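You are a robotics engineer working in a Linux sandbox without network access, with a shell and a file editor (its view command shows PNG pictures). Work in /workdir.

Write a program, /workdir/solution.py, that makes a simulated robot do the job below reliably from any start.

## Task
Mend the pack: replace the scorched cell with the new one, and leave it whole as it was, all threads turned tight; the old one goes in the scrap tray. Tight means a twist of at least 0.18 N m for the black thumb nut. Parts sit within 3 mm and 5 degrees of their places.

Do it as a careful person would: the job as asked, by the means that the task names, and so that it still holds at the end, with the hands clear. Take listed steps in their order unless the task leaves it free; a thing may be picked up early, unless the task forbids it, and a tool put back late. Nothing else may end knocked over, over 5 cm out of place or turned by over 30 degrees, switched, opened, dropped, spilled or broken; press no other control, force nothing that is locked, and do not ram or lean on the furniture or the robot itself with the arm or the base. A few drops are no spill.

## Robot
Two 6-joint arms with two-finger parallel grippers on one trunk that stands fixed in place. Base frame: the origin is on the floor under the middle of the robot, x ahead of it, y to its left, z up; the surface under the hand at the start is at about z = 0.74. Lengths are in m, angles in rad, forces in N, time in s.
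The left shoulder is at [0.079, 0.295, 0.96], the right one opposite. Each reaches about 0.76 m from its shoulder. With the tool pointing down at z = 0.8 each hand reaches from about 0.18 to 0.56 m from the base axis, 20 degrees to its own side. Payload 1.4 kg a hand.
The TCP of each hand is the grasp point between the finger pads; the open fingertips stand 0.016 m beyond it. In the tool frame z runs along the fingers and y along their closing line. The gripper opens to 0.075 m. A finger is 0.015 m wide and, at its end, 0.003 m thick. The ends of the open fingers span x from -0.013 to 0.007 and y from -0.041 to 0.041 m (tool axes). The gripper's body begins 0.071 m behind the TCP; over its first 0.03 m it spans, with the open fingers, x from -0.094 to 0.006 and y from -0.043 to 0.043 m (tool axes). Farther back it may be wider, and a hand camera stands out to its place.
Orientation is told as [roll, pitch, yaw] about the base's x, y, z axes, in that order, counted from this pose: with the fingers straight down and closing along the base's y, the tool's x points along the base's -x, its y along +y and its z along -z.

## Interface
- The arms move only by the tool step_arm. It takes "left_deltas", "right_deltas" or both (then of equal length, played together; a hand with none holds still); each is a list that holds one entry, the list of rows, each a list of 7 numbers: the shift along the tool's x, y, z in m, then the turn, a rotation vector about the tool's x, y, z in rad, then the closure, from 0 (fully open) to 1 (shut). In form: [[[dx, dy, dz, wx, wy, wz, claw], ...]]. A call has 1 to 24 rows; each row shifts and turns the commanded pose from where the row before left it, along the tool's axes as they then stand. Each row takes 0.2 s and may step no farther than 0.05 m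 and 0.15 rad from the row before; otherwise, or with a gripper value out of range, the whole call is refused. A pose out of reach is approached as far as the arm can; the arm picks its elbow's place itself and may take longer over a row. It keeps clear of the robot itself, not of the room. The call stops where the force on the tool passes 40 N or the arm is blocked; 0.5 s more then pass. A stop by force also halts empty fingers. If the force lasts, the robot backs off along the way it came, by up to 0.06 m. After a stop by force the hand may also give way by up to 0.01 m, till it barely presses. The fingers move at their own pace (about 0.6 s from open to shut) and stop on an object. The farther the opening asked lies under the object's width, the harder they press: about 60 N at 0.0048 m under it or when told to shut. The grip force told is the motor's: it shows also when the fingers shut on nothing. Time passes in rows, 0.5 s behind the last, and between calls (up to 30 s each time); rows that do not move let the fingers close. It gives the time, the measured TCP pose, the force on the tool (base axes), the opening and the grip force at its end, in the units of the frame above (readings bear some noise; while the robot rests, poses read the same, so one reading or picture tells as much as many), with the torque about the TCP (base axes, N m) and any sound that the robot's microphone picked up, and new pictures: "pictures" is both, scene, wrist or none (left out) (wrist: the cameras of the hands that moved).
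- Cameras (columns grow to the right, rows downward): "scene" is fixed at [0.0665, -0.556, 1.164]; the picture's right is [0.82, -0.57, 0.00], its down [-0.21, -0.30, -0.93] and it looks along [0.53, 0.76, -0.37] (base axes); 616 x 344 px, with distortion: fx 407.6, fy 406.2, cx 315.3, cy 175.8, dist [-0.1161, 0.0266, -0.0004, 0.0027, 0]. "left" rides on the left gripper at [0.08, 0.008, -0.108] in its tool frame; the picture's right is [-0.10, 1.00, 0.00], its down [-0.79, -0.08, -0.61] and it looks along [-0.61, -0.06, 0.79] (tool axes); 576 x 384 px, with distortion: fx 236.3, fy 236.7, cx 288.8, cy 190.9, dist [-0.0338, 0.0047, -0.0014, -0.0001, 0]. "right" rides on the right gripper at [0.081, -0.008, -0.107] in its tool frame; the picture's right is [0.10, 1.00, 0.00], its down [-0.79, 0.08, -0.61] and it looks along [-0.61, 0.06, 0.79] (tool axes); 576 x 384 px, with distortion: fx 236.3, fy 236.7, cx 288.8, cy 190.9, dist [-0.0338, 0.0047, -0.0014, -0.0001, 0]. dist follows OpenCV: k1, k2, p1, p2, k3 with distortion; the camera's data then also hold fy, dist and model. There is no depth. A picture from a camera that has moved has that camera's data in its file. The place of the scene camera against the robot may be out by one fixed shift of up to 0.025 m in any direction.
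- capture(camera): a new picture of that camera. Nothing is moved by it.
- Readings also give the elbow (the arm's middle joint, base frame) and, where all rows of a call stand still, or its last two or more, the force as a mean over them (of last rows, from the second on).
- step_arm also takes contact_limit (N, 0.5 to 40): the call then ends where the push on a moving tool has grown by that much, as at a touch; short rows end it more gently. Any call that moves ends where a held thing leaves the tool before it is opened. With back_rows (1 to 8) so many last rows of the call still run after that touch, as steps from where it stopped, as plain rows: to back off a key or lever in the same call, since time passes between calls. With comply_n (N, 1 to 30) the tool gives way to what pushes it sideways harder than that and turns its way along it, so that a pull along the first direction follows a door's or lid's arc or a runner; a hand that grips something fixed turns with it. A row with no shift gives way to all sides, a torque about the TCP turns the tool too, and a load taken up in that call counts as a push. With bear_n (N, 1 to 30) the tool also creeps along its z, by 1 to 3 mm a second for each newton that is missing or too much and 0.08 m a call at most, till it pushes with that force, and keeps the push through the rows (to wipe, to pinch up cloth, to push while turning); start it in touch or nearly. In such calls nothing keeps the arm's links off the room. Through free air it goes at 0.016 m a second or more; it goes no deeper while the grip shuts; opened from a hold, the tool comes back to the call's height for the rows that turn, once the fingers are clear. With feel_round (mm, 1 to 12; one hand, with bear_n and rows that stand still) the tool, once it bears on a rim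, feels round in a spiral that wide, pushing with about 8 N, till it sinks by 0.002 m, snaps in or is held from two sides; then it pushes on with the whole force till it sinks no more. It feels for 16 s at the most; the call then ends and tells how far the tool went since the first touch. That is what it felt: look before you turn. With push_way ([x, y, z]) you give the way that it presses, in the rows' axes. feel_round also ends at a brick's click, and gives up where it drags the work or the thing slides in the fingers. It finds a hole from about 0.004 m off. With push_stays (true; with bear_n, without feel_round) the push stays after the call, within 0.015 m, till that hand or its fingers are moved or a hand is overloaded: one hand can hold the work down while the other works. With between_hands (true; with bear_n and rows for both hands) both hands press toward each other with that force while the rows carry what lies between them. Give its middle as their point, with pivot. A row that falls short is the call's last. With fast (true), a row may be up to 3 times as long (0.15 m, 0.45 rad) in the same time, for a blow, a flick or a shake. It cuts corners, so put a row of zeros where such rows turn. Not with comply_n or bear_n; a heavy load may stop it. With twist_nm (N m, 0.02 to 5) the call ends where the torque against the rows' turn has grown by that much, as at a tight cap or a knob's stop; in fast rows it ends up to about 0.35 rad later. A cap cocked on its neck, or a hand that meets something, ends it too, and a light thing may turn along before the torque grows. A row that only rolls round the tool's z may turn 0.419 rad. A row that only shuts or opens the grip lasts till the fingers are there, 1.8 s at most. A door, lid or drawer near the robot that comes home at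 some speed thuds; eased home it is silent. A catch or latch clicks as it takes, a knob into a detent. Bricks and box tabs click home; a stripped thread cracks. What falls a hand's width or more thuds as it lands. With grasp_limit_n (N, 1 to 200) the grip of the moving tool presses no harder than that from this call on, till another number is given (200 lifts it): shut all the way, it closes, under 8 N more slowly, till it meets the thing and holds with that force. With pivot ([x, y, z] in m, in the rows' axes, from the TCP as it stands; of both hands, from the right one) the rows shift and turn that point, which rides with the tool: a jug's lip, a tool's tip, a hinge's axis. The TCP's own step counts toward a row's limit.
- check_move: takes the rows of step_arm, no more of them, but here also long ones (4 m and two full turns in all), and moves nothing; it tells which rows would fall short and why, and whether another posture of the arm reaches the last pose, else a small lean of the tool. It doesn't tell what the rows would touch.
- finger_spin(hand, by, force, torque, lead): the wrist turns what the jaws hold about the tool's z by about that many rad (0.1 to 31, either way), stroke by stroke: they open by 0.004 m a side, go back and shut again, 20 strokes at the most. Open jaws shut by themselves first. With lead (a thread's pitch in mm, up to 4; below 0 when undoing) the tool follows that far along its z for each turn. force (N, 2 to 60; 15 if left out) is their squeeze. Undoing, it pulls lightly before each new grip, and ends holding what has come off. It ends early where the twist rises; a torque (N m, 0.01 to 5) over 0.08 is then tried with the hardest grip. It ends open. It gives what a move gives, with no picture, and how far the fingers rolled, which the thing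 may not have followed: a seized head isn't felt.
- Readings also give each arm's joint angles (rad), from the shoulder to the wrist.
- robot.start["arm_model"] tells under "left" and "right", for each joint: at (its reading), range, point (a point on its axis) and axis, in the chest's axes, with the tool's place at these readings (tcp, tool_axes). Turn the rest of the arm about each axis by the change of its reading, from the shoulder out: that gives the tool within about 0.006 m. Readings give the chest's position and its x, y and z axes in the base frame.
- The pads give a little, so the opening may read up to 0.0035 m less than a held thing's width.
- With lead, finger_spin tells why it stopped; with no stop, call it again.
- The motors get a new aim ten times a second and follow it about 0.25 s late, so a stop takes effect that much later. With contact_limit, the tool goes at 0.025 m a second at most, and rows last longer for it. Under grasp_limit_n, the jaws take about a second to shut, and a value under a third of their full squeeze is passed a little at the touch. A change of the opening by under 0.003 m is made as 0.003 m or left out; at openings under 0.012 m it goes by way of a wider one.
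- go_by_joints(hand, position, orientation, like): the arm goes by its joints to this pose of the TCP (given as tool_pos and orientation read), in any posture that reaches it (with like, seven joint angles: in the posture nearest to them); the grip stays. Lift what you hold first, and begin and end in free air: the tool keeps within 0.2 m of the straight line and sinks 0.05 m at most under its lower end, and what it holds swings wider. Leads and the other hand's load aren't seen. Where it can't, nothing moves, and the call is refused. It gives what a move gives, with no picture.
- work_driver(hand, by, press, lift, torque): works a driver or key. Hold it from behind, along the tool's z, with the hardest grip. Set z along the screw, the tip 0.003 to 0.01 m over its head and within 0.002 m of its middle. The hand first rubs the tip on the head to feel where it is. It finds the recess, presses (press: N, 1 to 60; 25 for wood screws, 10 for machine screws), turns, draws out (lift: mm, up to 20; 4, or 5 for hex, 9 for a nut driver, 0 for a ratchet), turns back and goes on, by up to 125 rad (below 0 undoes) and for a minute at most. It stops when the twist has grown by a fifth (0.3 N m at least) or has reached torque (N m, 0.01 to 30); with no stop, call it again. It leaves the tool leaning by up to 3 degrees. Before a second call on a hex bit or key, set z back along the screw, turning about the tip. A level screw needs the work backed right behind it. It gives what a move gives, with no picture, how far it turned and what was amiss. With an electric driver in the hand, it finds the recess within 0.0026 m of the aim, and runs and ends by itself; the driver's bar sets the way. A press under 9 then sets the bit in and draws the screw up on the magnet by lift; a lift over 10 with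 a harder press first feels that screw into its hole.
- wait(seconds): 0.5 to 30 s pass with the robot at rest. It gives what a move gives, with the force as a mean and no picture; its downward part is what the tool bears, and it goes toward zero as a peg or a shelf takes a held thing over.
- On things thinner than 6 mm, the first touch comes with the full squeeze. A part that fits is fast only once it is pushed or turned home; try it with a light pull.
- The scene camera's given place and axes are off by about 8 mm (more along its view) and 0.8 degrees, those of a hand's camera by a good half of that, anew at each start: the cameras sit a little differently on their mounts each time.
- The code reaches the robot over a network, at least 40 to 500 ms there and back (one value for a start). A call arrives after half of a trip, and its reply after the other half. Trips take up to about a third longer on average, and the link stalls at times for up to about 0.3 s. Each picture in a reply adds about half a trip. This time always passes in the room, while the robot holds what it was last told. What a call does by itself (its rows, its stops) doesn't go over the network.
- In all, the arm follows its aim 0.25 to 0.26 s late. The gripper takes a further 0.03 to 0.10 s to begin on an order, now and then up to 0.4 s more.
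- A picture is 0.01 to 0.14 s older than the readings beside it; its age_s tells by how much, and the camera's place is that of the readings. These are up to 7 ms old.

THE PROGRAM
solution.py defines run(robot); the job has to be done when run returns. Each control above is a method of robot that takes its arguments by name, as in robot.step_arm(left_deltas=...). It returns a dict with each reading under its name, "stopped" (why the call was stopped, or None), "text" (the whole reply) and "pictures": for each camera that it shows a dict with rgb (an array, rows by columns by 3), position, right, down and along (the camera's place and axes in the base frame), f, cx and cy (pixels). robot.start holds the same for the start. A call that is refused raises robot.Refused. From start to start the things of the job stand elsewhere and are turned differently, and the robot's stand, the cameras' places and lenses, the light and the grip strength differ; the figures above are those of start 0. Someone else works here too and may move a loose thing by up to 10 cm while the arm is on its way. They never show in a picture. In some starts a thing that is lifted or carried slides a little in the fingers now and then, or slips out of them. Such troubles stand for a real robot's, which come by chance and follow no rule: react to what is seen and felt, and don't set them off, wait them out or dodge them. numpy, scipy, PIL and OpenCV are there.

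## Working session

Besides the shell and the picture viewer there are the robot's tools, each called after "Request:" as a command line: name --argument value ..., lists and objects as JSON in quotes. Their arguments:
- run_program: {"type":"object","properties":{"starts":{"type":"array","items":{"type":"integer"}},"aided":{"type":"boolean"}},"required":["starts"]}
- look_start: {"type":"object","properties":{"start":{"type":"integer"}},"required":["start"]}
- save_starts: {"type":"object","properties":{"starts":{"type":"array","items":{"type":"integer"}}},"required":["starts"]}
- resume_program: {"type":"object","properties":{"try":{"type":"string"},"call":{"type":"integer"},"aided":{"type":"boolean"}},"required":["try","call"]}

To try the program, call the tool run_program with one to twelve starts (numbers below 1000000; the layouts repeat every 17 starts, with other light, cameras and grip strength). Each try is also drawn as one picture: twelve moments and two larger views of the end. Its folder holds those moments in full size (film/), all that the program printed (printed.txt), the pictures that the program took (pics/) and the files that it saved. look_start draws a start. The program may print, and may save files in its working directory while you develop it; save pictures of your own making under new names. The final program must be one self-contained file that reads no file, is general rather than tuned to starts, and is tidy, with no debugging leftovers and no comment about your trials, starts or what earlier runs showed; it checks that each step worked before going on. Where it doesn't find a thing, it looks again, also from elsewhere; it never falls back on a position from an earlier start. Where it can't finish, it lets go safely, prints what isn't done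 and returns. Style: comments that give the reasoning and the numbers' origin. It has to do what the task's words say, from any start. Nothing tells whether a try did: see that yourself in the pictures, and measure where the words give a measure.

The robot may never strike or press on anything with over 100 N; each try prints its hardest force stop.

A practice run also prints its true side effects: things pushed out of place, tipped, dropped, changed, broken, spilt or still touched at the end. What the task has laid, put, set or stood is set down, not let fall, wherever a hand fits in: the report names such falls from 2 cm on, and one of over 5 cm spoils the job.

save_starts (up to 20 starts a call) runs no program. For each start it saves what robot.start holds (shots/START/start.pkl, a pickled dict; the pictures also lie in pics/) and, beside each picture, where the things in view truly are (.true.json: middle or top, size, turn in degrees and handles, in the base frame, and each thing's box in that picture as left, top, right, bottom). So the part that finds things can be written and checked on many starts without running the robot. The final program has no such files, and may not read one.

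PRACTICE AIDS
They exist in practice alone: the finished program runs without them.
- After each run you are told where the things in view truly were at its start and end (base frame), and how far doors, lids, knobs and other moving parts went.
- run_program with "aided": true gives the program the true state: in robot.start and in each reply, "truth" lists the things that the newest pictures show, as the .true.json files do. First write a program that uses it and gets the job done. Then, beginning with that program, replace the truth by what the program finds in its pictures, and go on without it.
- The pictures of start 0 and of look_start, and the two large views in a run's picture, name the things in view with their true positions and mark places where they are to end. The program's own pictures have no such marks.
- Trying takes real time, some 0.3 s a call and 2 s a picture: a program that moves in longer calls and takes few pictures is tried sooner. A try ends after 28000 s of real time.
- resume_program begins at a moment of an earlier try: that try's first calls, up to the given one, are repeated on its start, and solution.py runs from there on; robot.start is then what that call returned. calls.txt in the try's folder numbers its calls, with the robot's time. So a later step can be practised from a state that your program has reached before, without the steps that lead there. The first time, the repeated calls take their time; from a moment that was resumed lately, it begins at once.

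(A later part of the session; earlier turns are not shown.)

```bash
cd /workdir; cat src/b_model.py
```

```text
# ---------------------------------------------------------------- shapes
# Sizes are in mm, measured in pictures of the parts; colours are as they look beside the bench's mat.
# The bench frame has its origin on the mat under the pack's middle, y along the pack to the robot's left,
# x away from the pack's labelled front, and z up.

BLUE, BLACK, STEEL, GREY, WHITE = (75, 112, 148), (45, 47, 47), (150, 148, 146), (195, 195, 192), (215, 210, 200)
YELLOW, GREEN, RED, BROWN = (215, 190, 30), (42, 118, 78), (135, 32, 33), (50, 33, 22)
BRASS, COPPER, ORANGE, TIN = (130, 100, 45), (135, 82, 50), (165, 85, 44), (145, 140, 132)
UNKNOWN = (-1, -1, -1)
STUDS, SOCKETS = (87, -87), (-60, -30, 0, 30, 60)  # along y
CELL_SEAT, STRIP_SEAT, COVER_SEAT, NUT_SEAT = 12 * MM, 77 * MM, 71 * MM, 96 * MM  # heights of their undersides
OPEN = 75 * MM


class Solid:
    """A convex solid, from its corners in mm. Only a traced one is looked for; the others just hide things."""

    def __init__(self, corners, colour, traced=True):
        hull = ConvexHull(np.array(corners, float))
        planes, face = np.unique(hull.equations.round(6), axis=0, return_inverse=True)
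        pairs = [(a, k, b) for a, row in enumerate(hull.neighbors) for k, b in enumerate(row) if face[a] < face[b]]
        self.corners = hull.points[hull.vertices] * MM
        self.planes = planes * [1, 1, 1, MM]
        self.edges = np.array([hull.points[np.delete(hull.simplices[a], k)] for a, k, _ in pairs]) * MM
        self.sides = np.array([(face[a], face[b]) for a, _, b in pairs])
        self.triangles, self.normals = hull.points[hull.simplices] * MM, hull.equations[:, :3]
        self.colour, self.traced = colour, traced

    def moved(self, frame):
        return Solid(apply(frame, self.corners) / MM, self.colour, self.traced)

    def entry(self, starts, ways):
        """How far along each ray it is met: 0 from inside, and infinity where the ray misses."""
        height, slope = starts @ self.planes[:, :3].T + self.planes[:, 3], ways @ self.planes[:, :3].T
        reach = -height / np.where(slope == 0, 1e-12, slope)
        enter = np.where(slope < 0, reach, 0).max(-1, initial=0)
        return np.where(enter < np.where(slope >= 0, reach, np.inf).min(-1), enter, np.inf)

    def surface(self, spacing):
        """Rows of point, normal and colour, all over the solid."""
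        rows = []
        for corners, normal in zip(self.triangles, self.normals):
            count = int(norm(corners - np.roll(corners, 1, axis=0), axis=1).max() / spacing) + 1
            a, b = np.tril_indices(count + 1)
            points = np.c_[count - a, b, a - b] @ corners / count
            rows.append(np.c_[points, np.tile(np.r_[normal, self.colour], (len(points), 1))])
        return np.vstack(rows)


def box(xs, ys, zs, colour, traced=True):
    return Solid([(x, y, z) for x in xs for y in ys for z in zs], colour, traced)


def circle(radius, count=32):
    return radius * np.array([(np.cos(a), np.sin(a)) for a in np.arange(count) * TURN / count])


def prism(outline, zs, colour, traced=True):
    return Solid([(x, y, z) for x, y in outline for z in zs], colour, traced)


def rod(radius, zs, colour, y=0, traced=True):
    return prism(circle(radius) + (0, y), zs, colour, traced)


def walls(outer, inner, zs, colour):
    """A ring of walls between two outlines."""
    return [prism([outer[k - 1], outer[k], inner[k - 1], inner[k]], zs, colour) for k in range(len(outer))]


def octagon(x, y, corner):
    half = [(x, y - corner), (x - corner, y), (corner - x, y), (-x, y - corner)]
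    return half + [(-a, -b) for a, b in half]


def thin_out(points, spacing):
    """Indices of the first of these points in each cube of this size."""
    return np.unique(np.floor(points / spacing), axis=0, return_index=True)[1]


def cloud(solids, spacing):
    """The solids' corners, and points on their faces about this far apart."""
    faces = np.vstack([solid.surface(spacing)[:, :3] for solid in solids])
    return np.vstack([solid.corners for solid in solids] + [faces[thin_out(faces, spacing)]])


class Shape:
    """A rigid body made of solids.

    rests: the angles from upright, in degrees, at which it stays put. A round one is the same all round its z.
    """

    def __init__(self, solids, rests=(0,), is_round=False):
        self.solids, self.is_round, self.leans = solids, is_round, np.array(rests) * DEG
        self.points = cloud(solids, 2.5 * MM)
        corners = np.vstack([solid.corners for solid in solids])
        corners = corners[ConvexHull(corners).vertices]
        self.corners = corners[thin_out(corners, 7 * MM)]
        low, high = self.points.min(0), self.points.max(0)
        self.middle, self.size = (low + high) / 2, (high - low).max()
        self.rests = [self.laid(turn(lean, X) @ pose(-self.middle), 0) for lean in self.leans]
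        # Marks are points of the surface that look out into the open. By their colours the body is known in a picture.
        marks = np.vstack([solid.surface(self.size / 50) for solid in solids])
        marks = marks[np.random.default_rng(0).permutation(len(marks))]
        for solid in solids:
            starts, ways = marks[:, :3] + 0.05 * MM * marks[:, 3:6], marks[:, 3:6]
            marks = marks[solid.entry(starts, ways) == np.inf]
        self.marks = marks[np.sort(thin_out(marks[:, :3], self.size / 40))]
        self.colours = np.unique(self.marks[:, 6:], axis=0)
        self.spins = turn(np.arange(0, 360 if is_round else 1, 15) * DEG)
        self.flips = turn(np.array([0, np.pi] if is_round else [0]), X, self.middle)  # its outline hardly tells these apart

    def laid(self, place, floor):
        """The nearest pose in which it is at rest on a floor of this height."""
        lean = np.arccos(np.clip(place[2, 2], -1, 1))
        rest = self.leans[np.abs(self.leans - lean).argmin()]
        place = turn(rest - lean, unit(np.cross(Z, place[:3, 2])), apply(place, self.middle)) @ place
        return up(floor - apply(place, self.points)[:, 2].min()) @ place


class Part(Shape):
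    """A shape that is handled, by jaws that close along its x.

    grips: the heights at which they take it, the usual one first; width: how wide it is there; force: their squeeze in N.
    entry: how far over its seat it first meets the pack; draw: how far it has to be raised to be clear of it.
    halts: the angles from upright at which it may be let go on the mat, to settle in the nearest rest.
    slant: how far the hand may lean from the vertical before the fingers hide it from the camera.
    """

    def __init__(self, solids, grips, width, force, entry, draw, halts=(0,), slant=47, is_round=False):
        super().__init__(solids, (0, 90, 180) if is_round else (0,), is_round)
        self.grip, self.width, self.force, self.entry, self.draw = grips[0] * MM, width * MM, force, entry * MM, draw * MM
        leaning = turn(np.array(halts) * DEG, X) @ pose(-self.middle)
        self.halts = up(-apply(leaning, self.points)[..., 2].min(1)) @ leaning
        self.opening, self.slant = min(self.width + 20 * MM, OPEN), slant * DEG
        self.sparse = cloud(solids, 12 * MM)
        self.keys = np.outer([0] if is_round else STUDS, Y) * MM  # the points that have to meet socket or studs
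        # A short part fits between the fingers any way up. Over a long one, camera or palm would touch it.
        yaws, tilts = ([90], np.arange(-180, 180, 5)) if is_round else ([-90, 90], np.arange(10, 41, 5))
        self.grasps = np.vstack([tool_pose(grip * MM * Z, yaw * DEG, tilts * DEG) for grip in grips for yaw in yaws])
        self.unusual = np.abs(apply(self.grasps, GRIP)[:, 2] - self.grip) > 1 * MM


def finger(side, colour, margin=0.0):
    """One finger in the tool frame with the jaws shut, from its sections: z, far edge, outer and inner face."""
    sections = ((16, -5.3, 2.8, -0.2), (-11, -29, 7.6, 0.5), (-30, -51, 15.5, 3), (-49, -84, 23.2, 1), (-62, -92, 23.2, 1))
    return [Solid([(x, side * y, z + margin) for z, far, outer, inner in pair
                   for x, y in ((7 + margin, inner - margin), (7 + margin, outer + margin),
                                (far, inner - margin), (far, inner + 2 + margin))], colour)
            for pair in zip(sections, sections[1:])]


def cell(sleeve, band, ring):
    """A cell, plus end up. Its sleeve is in two pieces so that the rim of its socket is traced too."""
    solids = [rod(13, (0, 29.2), sleeve), rod(13, (29.2, 63.3), sleeve), band,
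              rod(11, (63.3, 64), ring), rod(5.4, (64, 65), STEEL)]
    return Part(solids, grips=(50, 30), width=26, force=30, entry=29.2, draw=68, halts=(0, 90), slant=63, is_round=True)


FINGERS = {side: finger(side, (52, 52, 52)) for side in (-1, 1)}
FINGER_MASKS = {side: finger(side, UNKNOWN, 0.8) for side in (-1, 1)}
PALM = [box((-94, 12), (-62, 62), (-100, -61), UNKNOWN)]
CAMERA_AND_WRIST = [box((66, 94), (-22, 22), (-122, -94), UNKNOWN), box((0, 66), (-12, 12), (-128, -105), UNKNOWN),
                    box((-90, 3), (-45, 45), (-200, -100), UNKNOWN)]
FINGER_POINTS = {side: cloud(FINGERS[side], 9 * MM) for side in (-1, 1)}
BODY_POINTS = cloud(PALM + CAMERA_AND_WRIST, 18 * MM)
HAND_CORNERS = np.vstack([solid.corners for solid in PALM + CAMERA_AND_WRIST] + [GRIP + (0, y * MM, 0) for y in (-41, 41)])

MAT = [box((-2000, 2000), (-2000, 2000), (-10, 0), BLUE, False)]
FIXTURE = Shape([box((-47, 47), (-127.2, 127.2), (0, 7.6), STEEL), box((-45.2, -34), (-35, 35), (7.6, 8.3), YELLOW)]
                + [box((a * x0, a * x1), (b * y0, b * 106), (7.6, 19), BLACK)
                   for x0, x1, y0 in ((22.5, 30, 85), (9, 22.5, 98.5)) for a in (-1, 1) for b in (-1, 1)])
BASE = Shape([box((-22, 22), (-98, 98), (7.6, 41.2), BLACK), box((-22.1, -22), (20, 70), (29.2, 38.8), GREY),
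              box((-22.1, -22), (-63.3, -27), (29.8, 38.4), (150, 50, 55), False)]
             + [rod(6, (41.2, 77), BLACK, y) for y in STUDS] + [rod(3, (77, 104), (118, 120, 116), y) for y in STUDS])
GOOD_CELL = cell(GREEN, rod(13.1, (55.8, 58.6), (160, 180, 170), traced=False), (172, 52, 46))
SCORCHED_CELL = cell(BROWN, rod(13.1, (43, 56), (28, 22, 20), traced=False), (42, 38, 35))
STRIP = Part([box((-10.9, 10.9), (-95.2, 95.2), (0, 1.4), COPPER),
              Solid([(a * x, b * y, z) for a in (-1, 1) for b in (-1, 1)
                     for x, y, z in ((8.2, 15.8, 1.4), (8.2, 15.8, 12.3), (6.3, 13.8, 14.3))], ORANGE)]
             + [rod(radius, (1.4, top), colour, y) for y in (-60, -30, 30, 60) for radius, top, colour in ((5, 1.5, TIN), (3, 1.6, COPPER))],
             grips=(13.5,), width=17, force=20, entry=27.5, draw=32)
COVER = Part([box((-23.9, 23.9), (-102, 102), (0, 25), GREY),
              prism(((-12.3, -45.2), (-12.3, -19.2), (12.6, -32.2)), (25, 25.1), BLACK, False),
              prism(((-10, -42), (-10, -22.4), (8.8, -32.2)), (25, 25.2), YELLOW)],
             grips=(13,), width=48, force=25, entry=27.5, draw=37)
NUT = Part([rod(8, (0, 5.2), BRASS, traced=False), rod(14.1, (5.2, 15.9), BLACK), rod(3.2, (15.9, 15.95), (5, 5, 5))],
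           grips=(13.5, 4.5), width=28, force=40, entry=2.5, draw=10, halts=(0, 20, 105), is_round=True)
TRAY = Shape([prism(octagon(54.5, 74.5, 5), (0, 4), RED), box((-54.6, -54.5), (-46, 46), (8, 28), STEEL, False)]
             + walls(octagon(54.5, 74.5, 5), octagon(52, 72, 4), (4, 35), RED))
HOLDER = Shape([box((-34, 34), (-34, 34), (0, 6), (72, 80, 82))] + walls(circle(17, 12), circle(14, 12), (6, 24), BLACK))
LEAFLET = Shape([Solid([(x + back, y, z) for x, z in ((0, 0), (152, 264)) for y in (-213, 213) for back in (0, 3)], WHITE)])
```

```bash
cd /workdir; cat src/c_edges.py
```

```text
# ---------------------------------------------------------------- laying shapes on a picture's edges

def is_mat(rgb, share=0.5):
    """Whether a colour has this share of the mat's blueness. Shadow and sheen pass, but not black that mirrors the mat."""
    return (rgb[..., 2:] > rgb[..., :2] * (BLUE[2] / np.array(BLUE[:2])) ** share).all(-1) & (rgb[..., 2] > 50)


def tone(rgb):
    """Colour as brightness and two hues, scaled so that shading and grain make about one unit."""
    r, g, b = np.moveaxis(np.log(np.maximum(rgb, 0) + 25.0), -1, 0)
    return np.stack([(r + g + b) / 3 / 0.25, (r - g) / 0.17, ((r + g) / 2 - b) / 0.17], axis=-1)


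def heed(due):
    """Weights for a tone's three parts: the stronger its hue, the less its brightness says, which light and sheen change."""
    return np.where([True, False, False], 1 / (1 + norm(due[..., 1:], axis=-1, keepdims=True) / 3), 1)


def alike(seen, due):
    """How alike two tones are, from 0 to 1."""
    return np.exp(-((heed(due) * (seen - due)) ** 2).sum(-1) / 8)


class Picture:
    """A picture with its lens. Spots on it are told in the pixels of an ideal lens, from its middle."""

    def __init__(self, data):
        self.data = data
        self.f = data["f"]
        axes = np.array([data["right"], data["down"], data["along"]]).T
        self.read = pose(data["position"], Rotation.from_matrix(axes).as_rotvec())
        rgb = data["rgb"].astype(np.float32)
        # The bench's mat serves as the grey card: it takes out the camera's gain and colour cast.
        mat = is_mat(rgb, 0.3)
        gain = np.array(BLUE) / np.median(rgb[mat], axis=0) if mat.sum() > 500 else np.ones(3)
        self.rgb = rgb * gain.astype(np.float32)

    def project(self, points):
        return self.f * points[..., :2] / np.maximum(points[..., 2:], 1e-3)

    def rays(self, spots):
        return np.concatenate([spots / self.f, np.ones(spots.shape[:-1] + (1,))], axis=-1)

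    def pixels(self, spots):
        k1, k2, p1, p2, k3 = self.data.get("dist", np.zeros(5))
        x, y = spots[..., 0] / self.f, spots[..., 1] / self.f
        r2 = np.minimum(x * x + y * y, 2.5)  # the lens's polynomial folds back outside the picture
        radial = 1 + r2 * (k1 + r2 * (k2 + r2 * k3))
        u = self.f * (x * radial + 2 * p1 * x * y + p2 * (r2 + 2 * x * x)) + self.data["cx"]
        v = self.data.get("fy", self.f) * (y * radial + p1 * (r2 + 2 * y * y) + 2 * p2 * x * y)
        return np.stack([u, v + self.data["cy"]], axis=-1).astype(np.float32)

    def shows(self, spots, margin=3):
        at = self.pixels(spots)
        return ((at > margin) & (at < np.array(self.rgb.shape[1::-1]) - 1 - margin)).all(axis=-1)

    def colours(self, spots):
        """Colours at a two-dimensional array of spots."""
        return cv2.remap(self.rgb, self.pixels(spots), None, cv2.INTER_LINEAR, borderMode=cv2.BORDER_REPLICATE)


# A body's pose is told in the bench frame, or in the camera's if it rides with the hand. Its number is None
# where it only hides things, 0 for a landmark, and counts from 1 for the bodies whose own pose is sought.
Body = namedtuple("Body", "solids pose rides number")


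def in_camera(bodies, view):
    """Each solid with its pose in the camera's frame and its body's number; view: the bench in that frame."""
    return [(solid, body.pose if body.rides else view @ body.pose, body.number) for body in bodies for solid in body.solids]


def first_hits(scene, rays):
    """For rays from the camera: the first solid that each meets (-1: none), its colour, and the depth there."""
    depth, which = np.full(len(rays), np.inf), np.full(len(rays), -1)
    for index, (solid, frame, _) in enumerate(scene):
        corners = apply(frame, solid.corners)
        if corners[:, 2].max() < 0:
            continue
        near = np.arange(len(rays))
        if corners[:, 2].min() > 1e-3:
            flat = corners[:, :2] / corners[:, 2:]
            (left, top), (right, bottom) = flat.min(0), flat.max(0)
            near = np.flatnonzero((rays[:, 0] >= left) & (rays[:, 0] <= right) & (rays[:, 1] >= top) & (rays[:, 1] <= bottom))
        enter = solid.entry(inv(frame)[:3, 3], rays[near] @ frame[:3, :3])
        hit = (enter > 0) & (enter < depth[near])
        depth[near[hit]], which[near[hit]] = enter[hit], index
    return which, np.array([solid.colour for solid, _, _ in scene] + [UNKNOWN], float)[which], depth


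class Outline:
    """Points on the visible outlines of the numbered bodies, each with the colours due on its two sides."""

    GAMMA = 1.9  # undoing the pictures' gamma keeps a blurred edge from creeping toward its dark side

    def __init__(self, picture, scene, spacing, only=None):
        found = [np.zeros((0, 7))]
        for index, (solid, frame, number) in enumerate(scene):
            if number is None or not solid.traced or only not in (None, number):
                continue
            facing = solid.planes @ inv(frame)[:, 3] > 0
            ends = apply(frame, solid.edges[facing[solid.sides[:, 0]] != facing[solid.sides[:, 1]]])
            cuts = np.linspace(ends[:, 0], ends[:, 1], 9 if len(ends) < 20 else 2, axis=1)  # a long edge may pass by the camera
            ends = np.stack([cuts[:, :-1], cuts[:, 1:]], axis=2).reshape(-1, 2, 3)
            ends = ends[(ends[:, :, 2] > 0.015).all(1)]
            flat = picture.project(ends)
            way = flat[:, 1] - flat[:, 0]
            outward = np.cross(ends[:, 0], ends[:, 1]) @ apply(frame, solid.corners.mean(0))
            normal = unit(way[:, ::-1] * [1, -1]) * np.sign(outward)[:, None]
            run = np.r_[0, np.cumsum(np.clip(norm(way, axis=1), 1e-9, 1000))]
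            steps = np.arange(spacing / 2, run[-1], spacing)
            edge = np.searchsorted(run, steps) - 1
            share = ((steps - run[edge]) / np.diff(run)[edge])[:, None]
            points = ends[edge, 0] * (1 - share) + ends[edge, 1] * share
            found.append(np.c_[points, normal[edge], np.tile([index, number], (len(edge), 1))])
        found = np.vstack(found)
        found = found[picture.shows(picture.project(found[:, :3]))]
        spots, normals = picture.project(found[:, :3]), found[:, 3:5]
        # A point counts where two clearly different colours meet, each wider than the pictures' blur.
        probes = spots[:, None] + np.array([-1.6, -0.2, 0.2, 1.6])[:, None] * normals[:, None]
        which, colour, _ = first_hits(scene, picture.rays(probes.reshape(-1, 2)))
        which, colour = which.reshape(-1, 4), colour.reshape(-1, 4, 3)
        inside, outside = tone(colour[:, 1]), tone(colour[:, 2])
        keep = ((which[:, 1] == found[:, 5]) & (colour >= 0).all((1, 2))
                & (colour[:, 0] == colour[:, 1]).all(1) & (colour[:, 2] == colour[:, 3]).all(1)
                & (norm(np.minimum(heed(inside), heed(outside)) * (inside - outside), axis=1) > 1.6))
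        self.picture = picture
        self.points, self.spots, self.normals = found[keep, :3], spots[keep], normals[keep]
        self.numbers, own, other = found[keep, 6].astype(int), colour[keep, 1], colour[keep, 2]
        # Hue is blurred more than brightness: two pixels from an edge, a fifth of it comes from the other side.
        bleed = 0.2 * (other - own - (other - own).mean(1, keepdims=True))
        self.inside, self.outside = tone(own + bleed), tone(other - bleed)
        # A body as bright as the mat is told from it by hue alone, or its shadow would pass for its edge.
        contrast, shade = (outside - inside)[keep], unit(np.array(BLUE) ** self.GAMMA)
        self.by_hue = (other == BLUE).all(1) & (np.abs(contrast[:, 0]) < 0.45 * norm(contrast[:, 1:], axis=1))
        self.step = other ** self.GAMMA - own ** self.GAMMA
        self.step -= np.outer(self.step @ shade * self.by_hue, shade)

    def slopes(self):
        """Pixels that each point moves outward for a small motion told in the camera's frame."""
        depth = self.points[:, 2:]
        push = np.c_[self.normals, -(self.normals * self.points[:, :2] / depth).sum(1)] * self.picture.f / depth
        return np.c_[push, np.cross(self.points, push)]

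    def search(self, reach):
        """Places across the outline, half a pixel apart; how much each looks like the edge that is due
        (0 to 1); and how steeply the colour changes there."""
        wide = np.arange(-reach - 2, reach + 2.25, 0.5)
        spots = self.spots[:, None] + wide[:, None] * self.normals[:, None]
        along = (self.normals[:, ::-1] * [1, -1])[:, None]
        rgb = sum(self.picture.colours(spots + side * along) for side in (-1, 0, 1)) / 3
        seen, inside, outside = tone(rgb), self.inside[:, None], self.outside[:, None]
        before, after = seen[:, :-8], seen[:, 8:]
        weights = np.minimum(heed(inside), heed(outside))
        due = weights * (outside - inside)
        rise = np.clip((weights * (after - before) * due).sum(2) / (due * due).sum(2), 0, 1)
        # What lies behind a body is less sure than its own colour.
        score = rise * alike(before, inside) * (0.4 + 0.6 * alike(after, outside))
        level = (np.maximum(rgb, 0) ** self.GAMMA * unit(self.step)[:, None]).sum(2)
        gradient = gaussian_filter1d(level, 1.2, axis=1, order=1)[:, 4:-4]
        return wide[4:-4], score * self.picture.shows(spots[:, 4:-4], 1), gradient

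    def matches(self, reach):
        """Each point's offset to its edge, from the steepest place near the best score, and that score."""
        offsets, score, gradient = self.search(reach)
        rows = np.arange(len(score))
        best = (score * np.exp(-0.5 * (offsets / reach) ** 2)).argmax(1)
        near = np.abs(np.arange(len(offsets)) - best[:, None]) <= 3
        peak = np.clip(np.where(near, gradient, -np.inf).argmax(1), 1, len(offsets) - 2)
        a, b, c = (gradient[rows, peak + k] for k in (-1, 0, 1))
        sharp = (b >= a) & (b >= c) & (b > 0)
        shift = 0.25 * (a - c) / np.minimum(a - 2 * b + c, -1e-9)
        return offsets[peak] + shift * sharp, score[rows, best] * sharp

    def sweep(self, slopes, doubt):
        """The correction, among ever closer draws from its covariance, that lays the most points on edges."""
        dice = np.random.default_rng(0)
        root = np.linalg.cholesky(doubt)
        moves = slopes @ root
        reach = float(np.clip(np.ceil(3 * np.percentile(norm(moves, axis=1), 80)), 4, 60))
        sharp = self.search(reach)[1]
        rows, mean, shape = np.arange(len(moves)), np.zeros(6), np.eye(6)
        for blur in np.geomspace(max(reach / 8, 1), 0.7, 7 if reach > 8 else 3):
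            score = gaussian_filter1d(maximum_filter(sharp, (1, int(2 * blur) | 1)), 2 * blur, axis=1)
            score = np.pad(score, ((0, 0), (1, 1)))
            draws = mean + dice.standard_normal((1500, 6)) @ shape.T
            at = np.clip(np.rint((draws @ moves.T + reach) * 2).astype(int) + 1, 0, score.shape[1] - 1)
            merit = score[rows, at].mean(1) - 0.002 * (draws ** 2).sum(1)
            best = draws[np.argsort(merit)[-60:]]
            mean, shape = best.mean(0), np.linalg.cholesky(1.5 * np.cov(best.T) + 1e-6 * np.eye(6))
        return root @ mean


class Fit:
    """Lays bodies on one picture, by moving the view and the sought bodies within their doubts.

    doubts: the covariance of the view (in the camera's axes), then that of each sought body (in its own).
    By the bodies' numbers, `due` counts the outline points in view and `found` those that lie on an edge.
    `support` is that share for the motion that they tell least: low for a long body that has moved lengthwise.
    """

    def __init__(self, picture, view, bodies, doubts):
        self.picture, self.view, self.bodies = picture, view, bodies
        prior = block_diag(*doubts) + 1e-12 * np.eye(6 * len(doubts))
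        self.shift, self.doubt = np.zeros(len(prior)), prior
        self.due, self.found, self.support = np.zeros((3, len(doubts)))
        for number in range(len(doubts)):
            # The camera first, then body by body: draws are dense enough in six unknowns at a time.
            outline, slopes = self.trace(4.0, number or None)
            if len(slopes) >= 8:
                own, step = slice(6 * number, 6 * number + 6), np.zeros(len(prior))
                step[own] = outline.sweep(slopes[:, own], prior[own, own])
                self.advance(step)
        stiffness = inv(prior)
        for reach in (4, 3, 2, 2):
            outline, slopes = self.trace(2.5)
            if len(slopes) < 8:
                return
            offsets, score = outline.matches(reach)
            # Neighbouring points err together, so each counts as good to a pixel only, and the shapes to 0.2 mm.
            grain = np.hypot(1, 0.2 * MM * picture.f / outline.points[:, 2])
            offsets, slopes, step = offsets / grain, slopes / grain[:, None], np.zeros(len(prior))
            for _ in range(5):
                weight = np.clip(3 * score - 0.3, 0, 1) / (1 + ((offsets - slopes @ step) / (0.35 * reach)) ** 2) ** 2
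                self.doubt = inv((slopes.T * weight) @ slopes + stiffness)
                step = self.doubt @ ((slopes.T * weight) @ offsets - stiffness @ self.shift)
            self.advance(step)
        on_edge = (score > 0.2) & (np.abs(offsets - slopes @ step) < 1 + 0.6 * outline.by_hue)
        self.due = np.bincount(outline.numbers, minlength=len(doubts))
        self.found = np.bincount(outline.numbers, on_edge, len(doubts))
        for number in range(1, len(doubts)):
            own = slice(6 * number, 6 * number + 6)
            told, due = ((slopes[:, own].T * counts) @ slopes[:, own] + stiffness[own, own] for counts in (on_edge, 1))
            self.support[number] = np.linalg.eigvals(np.linalg.solve(due, told)).real.min()

    def trace(self, spacing, only=None):
        """The outline as it stands, and the pixels that its points move with each unknown."""
        outline = Outline(self.picture, in_camera(self.bodies, self.view), spacing, only)
        moves = outline.slopes()
        slopes = np.zeros((len(moves), len(self.shift)))
        for body in self.bodies:
            own = outline.numbers == body.number
            slopes[own, :6] = 0 if body.rides else moves[own]
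            if body.number:
                frame = body.pose if body.rides else self.view @ body.pose
                slopes[own, 6 * body.number:6 * body.number + 6] = moves[own] @ adjoint(frame)
        return outline, slopes

    def advance(self, step):
        self.shift = self.shift + step
        moves = exp(step.reshape(-1, 6))
        self.view = moves[0] @ self.view
        self.bodies = [body._replace(pose=body.pose @ moves[body.number]) if body.number else body for body in self.bodies]

    def pose(self, number):
        return next(body.pose for body in self.bodies if body.number == number)

    def quality(self, number):
        """The share of a body's outline that was found; a glimpse of under 20 points counts for less."""
        return self.found[number] / max(self.due[number], 20)

    def shows(self, number):
        """Whether a body is where it was laid. Shadows and sheen can cost it half of its outline."""
        return self.quality(number) > 0.4 and self.support[number] > 0.15


# ---------------------------------------------------------------- searching a picture by colour

class Sight:
    """A picture beside what the known bodies should make of it, on a grid of 3 pixels."""

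    STEP, MIDDLE = 3, np.array([105, 70])

    def __init__(self, picture, view, bodies):
        self.picture, self.view, self.matched = picture, view, {}
        spots = np.stack(np.meshgrid(*(self.STEP * np.arange(-half, half + 1.0) for half in self.MIDDLE)), axis=-1)
        rgb = sum(picture.colours(spots + shift) for shift in circle(1, 4)) / 4
        self.tones, self.mat = tone(rgb), is_mat(rgb)
        self.hand, scene = [body for body in bodies if body.rides], in_camera(bodies, view)
        which, due, depth = (a.reshape(spots.shape[:2] + a.shape[1:]) for a in first_hits(scene, picture.rays(spots).reshape(-1, 3)))
        self.depth = np.where(picture.shows(spots) & (due[..., 0] >= 0), depth, 0)
        self.owner = np.array([index for index, body in enumerate(bodies) for _ in body.solids] + [-1])[which]
        # A colour is strange if it isn't the mat's and no known body within two grid steps accounts for it.
        due = np.where(due[..., :1] >= 0, tone(due), tone(np.array(BLACK)))
        due[(due == tone(np.array(BLUE, float))).all(-1)] = 0
        known = [alike(self.tones, np.roll(due, (a, b), axis=(0, 1))) for a in (-2, 0, 2) for b in (-2, 0, 2)]
        self.strange = np.clip(1.2 - 2 * np.max(known, axis=0), 0, 1) * ~self.mat

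    def cells(self, spots):
        at = np.clip(np.rint(spots / self.STEP), -self.MIDDLE, self.MIDDLE).astype(int) + self.MIDDLE
        return at[..., 1], at[..., 0]

    def find(self, points):
        """The grid cells of points in the bench frame, and whether no known body hides them."""
        points = apply(self.view, points)
        at = self.cells(self.picture.project(points))
        return at, (points[..., 2] < self.depth[at] + 6 * MM) & (self.depth[at] > 0)

    def facing(self, places, marks):
        """The marks of a body at these poses, in the bench frame, and how squarely each faces the camera."""
        eye = inv(self.view @ places)[..., None, :3, 3]
        return apply(places, marks[:, :3]), (unit(eye - marks[:, :3]) * marks[:, 3:6]).sum(-1)

    def maps(self, shape):
        """How well each grid cell matches each of a shape's colours, with some allowance for shading."""
        if shape not in self.matched:
            match = np.minimum(1.5 * alike(self.tones[:, :, None], tone(shape.colours)), 1)
            self.matched[shape] = match * ((0.3 + 0.7 * self.strange) * ~self.mat)[..., None]
        return self.matched[shape]

    def likeness(self, shape, rest, places):
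        """From 0 to 1 for a shape moved from `rest` by each of `places`: all its colours show there,
        no mat shows just inside its rim, and none of its colours just outside."""
        marks = shape.marks[shape.marks[:, 3:6] @ rest[2, :3] > -0.5][:140]
        patches = (marks[:, None, 6:] == shape.colours).all(-1)
        points, facing = self.facing(places @ rest, marks)
        at, seen = self.find(points)
        facing = np.maximum(facing, 0) + 1e-9
        sizes = (facing * seen + 1e-9) @ patches
        matches = (self.maps(shape)[(*at, patches.argmax(1))] * facing * seen) @ patches / np.maximum(sizes, 1e-9)
        # In a geometric mean one colour can't make up for another: a white wall isn't half a pack.
        inside = np.exp((sizes * np.log(matches + 0.05)).sum(-1) / sizes.sum(-1))
        in_view = np.minimum(sizes.sum(-1) / facing.sum(-1) / 0.7, 1)
        corners = self.picture.project(apply(self.view @ places @ rest, shape.corners))
        outward = circle(1, 12)
        rim = np.take_along_axis(corners, (corners @ outward.T).argmax(1)[..., None], axis=1)
        rim = np.hstack([rim + share * (np.roll(rim, -1, axis=1) - rim) for share in (0.25, 0.75)])
        outward = np.vstack([unit(outward + np.roll(outward, -1, axis=0))] * 2)
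        inner, outer = self.cells(rim - 2 * outward), self.cells(rim + 4 * outward)
        seen = self.depth[outer] > 0
        spill = ((self.maps(shape).max(-1)[outer] * seen).sum(-1) + 1) / (seen.sum(-1) + 1)
        return inside * in_view * (1 - spill) * (1 - 0.7 * self.mat[inner].mean(-1))

    def scan(self, shape, spots, yaws, rise=0):
        """The likeliest few poses of a shape that rests near one of these spots, give or take `rise` in height."""
        at, seen = self.find(spots + apply(shape.rests[0], shape.middle))
        spots = spots[seen & (maximum_filter(self.maps(shape).max(-1), 3)[at] > 0.4)]
        dice, eye, found = np.random.default_rng(0), inv(self.view)[:3, 3], []
        for rest in shape.rests if len(spots) else []:
            upright = shape.is_round and abs(rest[2, 2]) > 0.5
            places = (pose(spots)[:, None] @ turn(yaws[:1] if upright else yaws)).reshape(-1, 4, 4)
            scores = np.concatenate([self.likeness(shape, rest, some) for some in np.array_split(places, len(places) // 3000 + 1)])
            for _ in range(max(6 // len(shape.rests), 3)):
                best = places[scores.argmax()]
                near = norm(places[:, :3, 3] - best[:3, 3], axis=1) < max(shape.size / 4, 15 * MM)
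                scores[near & (places[:, :3, 0] @ best[:3, 0] > np.cos(40 * DEG))] = 0
                for size in (1, 0.6, 0.35, 0.2):
                    steps = size * dice.standard_normal((300, 6)) * (np.arange(300) > 0)[:, None]
                    sight_line = (best[:3, 3] - eye) / (best[2, 3] - eye[2])
                    slide = exp(steps * [2 * MM + shape.size / 30, 2 * MM + shape.size / 30, 0, 0, 0, 6 * DEG])
                    tries = pose(rise * steps[:, 2:3] * sight_line) @ best @ slide
                    merits = self.likeness(shape, rest, tries)
                    best = tries[merits.argmax()]
                found.append((merits.max(), best @ rest))
        return [place for merit, place in sorted(found, key=lambda pair: -pair[0])[:5] if merit > 0.15]

    def agreement(self, shape, place):
        """How well a body's colours show at this pose, each colour counting the same however small its patch."""
        points, facing = self.facing(place, shape.marks)
        seen = self.find(points)[1] & (facing > 0.3)
        spots = self.picture.project(apply(self.view, points))
        match = alike(tone(self.picture.colours(spots[None])[0]), tone(shape.marks[:, 6:]))
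        patches = [seen & (shape.marks[:, 6:] == colour).all(1) for colour in shape.colours]
        return np.mean([match[patch].mean() for patch in patches if patch.sum() >= 5] or [0])
```

View /workdir/runs/027_start41/film.png

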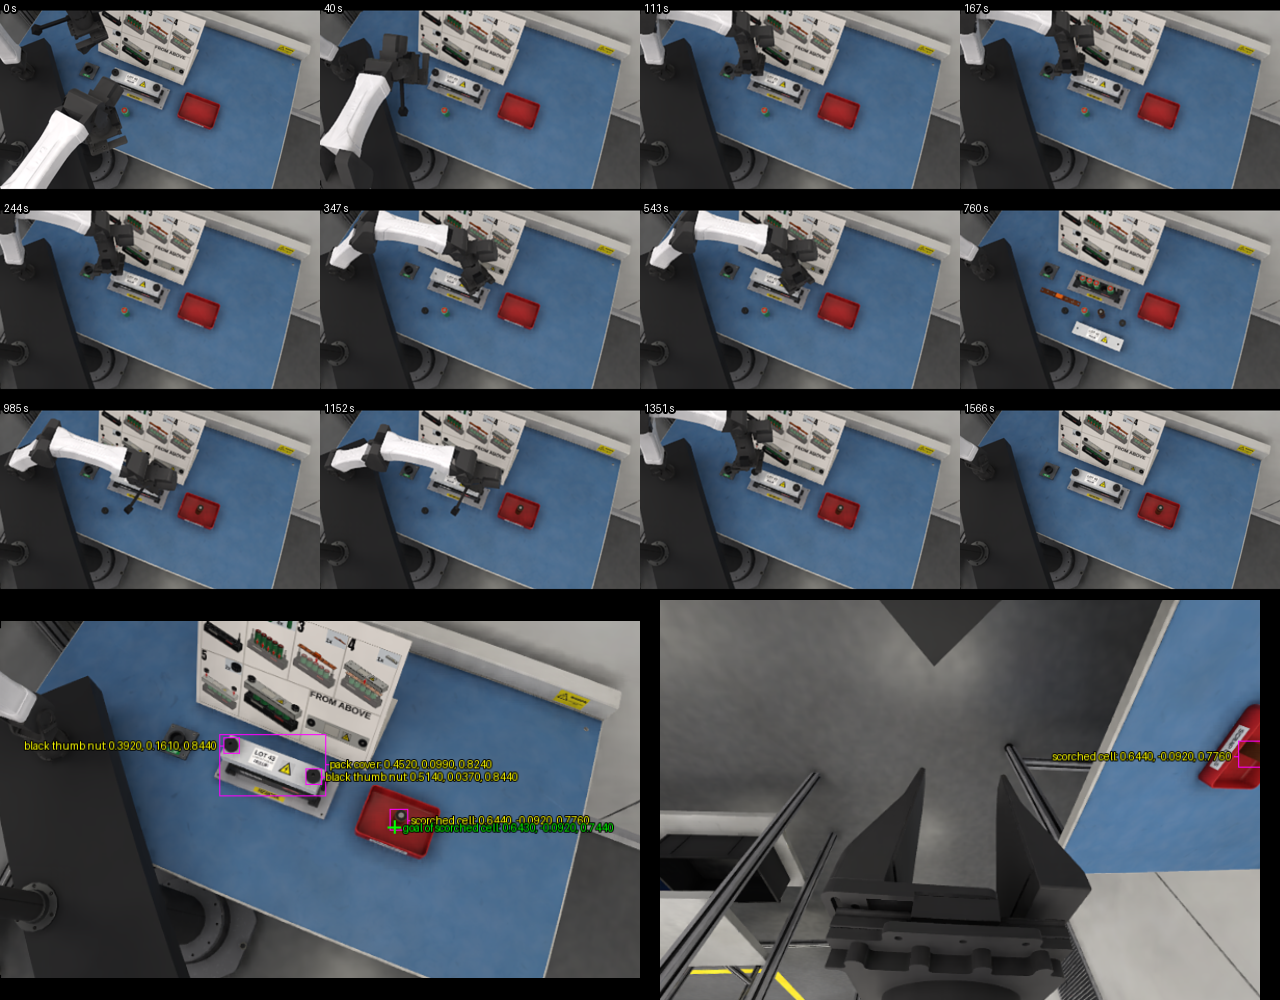

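```bash
cd /workdir; which black autopep8 yapf pyflakes flake8 ruff pylint 2>/dev/null; python3 -c "import pyflakes" ; awk 'length>120{c++} length>130{d++} length>140{e++} END{print c,d,e}' final.py; for r in 027_start39 027_start41 027_start32 027_start34; do grep -A8 "is_tight(" runs/$r/note.txt | grep -B1 -- "-> True" | grep Tz | sed 's/.*Tz/Tz/' | tr '\n' ' '; echo; done; cat ed.py
```

```text
48 16 4
Tz 0.44 Tz 0.4 Tz 0.41 
Tz 0.4 Tz 0.45 Tz 0.42 
Tz 0.4 Tz 0.4 Tz 0.39 
Tz 0.39 Tz 0.42 Tz 0.4 
def sub(f,a,b):
    s=open('/workdir/src/'+f).read(); assert s.count(a)==1,(f,s.count(a),a); open('/workdir/src/'+f,'w').write(s.replace(a,b))Traceback (most recent call last):
  File "<string>", line 1, in <module>
    import pyflakes
ModuleNotFoundError: No module named 'pyflakes'
```

```bash
cd /workdir; awk 'length>120{print FILENAME":"FNR": "$0}' src/*.py | sed 's/^src\///' | cut -c1-40; python3 - <<'E'
import ast,re,collections
s=open('final.py').read(); t=ast.parse(s)
defs=set()
for n in ast.walk(t):
    if isinstance(n,(ast.FunctionDef,ast.ClassDef)): defs.add(n.name)
    if isinstance(n,ast.Name) and isinstance(n.ctx,ast.Store): defs.add(n.id)
    if isinstance(n,ast.Attribute) and isinstance(n.ctx,ast.Store): defs.add(n.attr)
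    if isinstance(n,ast.arg): defs.add(n.arg)
    if isinstance(n,ast.alias): defs.add(n.asname or n.name)
use=set()
for n in ast.walk(t):
    if isinstance(n,ast.Name) and isinstance(n.ctx,ast.Load): use.add(n.id)
    if isinstance(n,ast.Attribute) and isinstance(n.ctx,ast.Load): use.add(n.attr)
print(sorted(defs-use))
# unused locals
for f in ast.walk(t):
    if isinstance(f,ast.FunctionDef):
        st={n.id for n in ast.walk(f) if isinstance(n,ast.Name) and isinstance(n.ctx,ast.Store)}|{a.arg for a in f.args.args}
        ld={n.id for n in ast.walk(f) if isinstance(n,ast.Name) and isinstance(n.ctx,ast.Load)}
        u=st-ld-{'_','self'}
        if u: print(f.name,u)
E
```

```text
a_head.py:55:     return points @ np.swa
b_model.py:111:         self.flips = tur
b_model.py:124:     grips: the heights a
b_model.py:132:         self.grip, self.
b_model.py:146:     sections = ((16, -5.
b_model.py:167: HAND_CORNERS = np.vstack
b_model.py:181:              + [rod(radi
b_model.py:191: HOLDER = Shape([box((-34
b_model.py:192: LEAFLET = Shape([Solid([
c_edges.py:4:     """Whether a colour ha
c_edges.py:15:     """Weights for a tone
c_edges.py:69:     return [(solid, body.
c_edges.py:83:             near = np.fla
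c_edges.py:102:             cuts = np.li
c_edges.py:252:         self.bodies = [b
c_edges.py:279:         which, due, dept
c_edges.py:341:             scores = np.
d_arm.py:29:         self.bench = pose((
d_arm.py:88:             damping = (2e-5
d_arm.py:152:         return [Body(finge
d_arm.py:157:         fit = Fit(self.pic
e_bench.py:102:         self.nuts = [Thi
e_bench.py:104:         self.leaflet, se
e_bench.py:105:         self.things = [s
e_bench.py:117:         things = [thing 
e_bench.py:140:             doubt = part
e_bench.py:177:             if not (thin
e_bench.py:179:         in_sight = cv2.e
e_bench.py:198:             doubt = thin
e_bench.py:199:             fit = Fit(si
e_bench.py:225:             for lookout 
e_bench.py:255:         points = np.arra
e_bench.py:268:         """Finds the pac
e_bench.py:313:         points = np.vsta
f_hands.py:18:         at = np.flatnonze
f_hands.py:20:         at = at[relief.ga
f_hands.py:34:         taste = -0.1 * np
f_hands.py:50:         bonus = np.where(
f_hands.py:64:         halts = [self.cle
f_hands.py:67:         puts, picks = (np
f_hands.py:77:         return np.array([
f_hands.py:83:         skews = np.arange
f_hands.py:155:             arm.settle(p
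f_hands.py:175:         """Notes that th
f_hands.py:240:         """The last reso
f_hands.py:283:             if self.lowe
g_job.py:124:         goal = self.fetch(
g_job.py:180:             odds = np.arra
['_']
```

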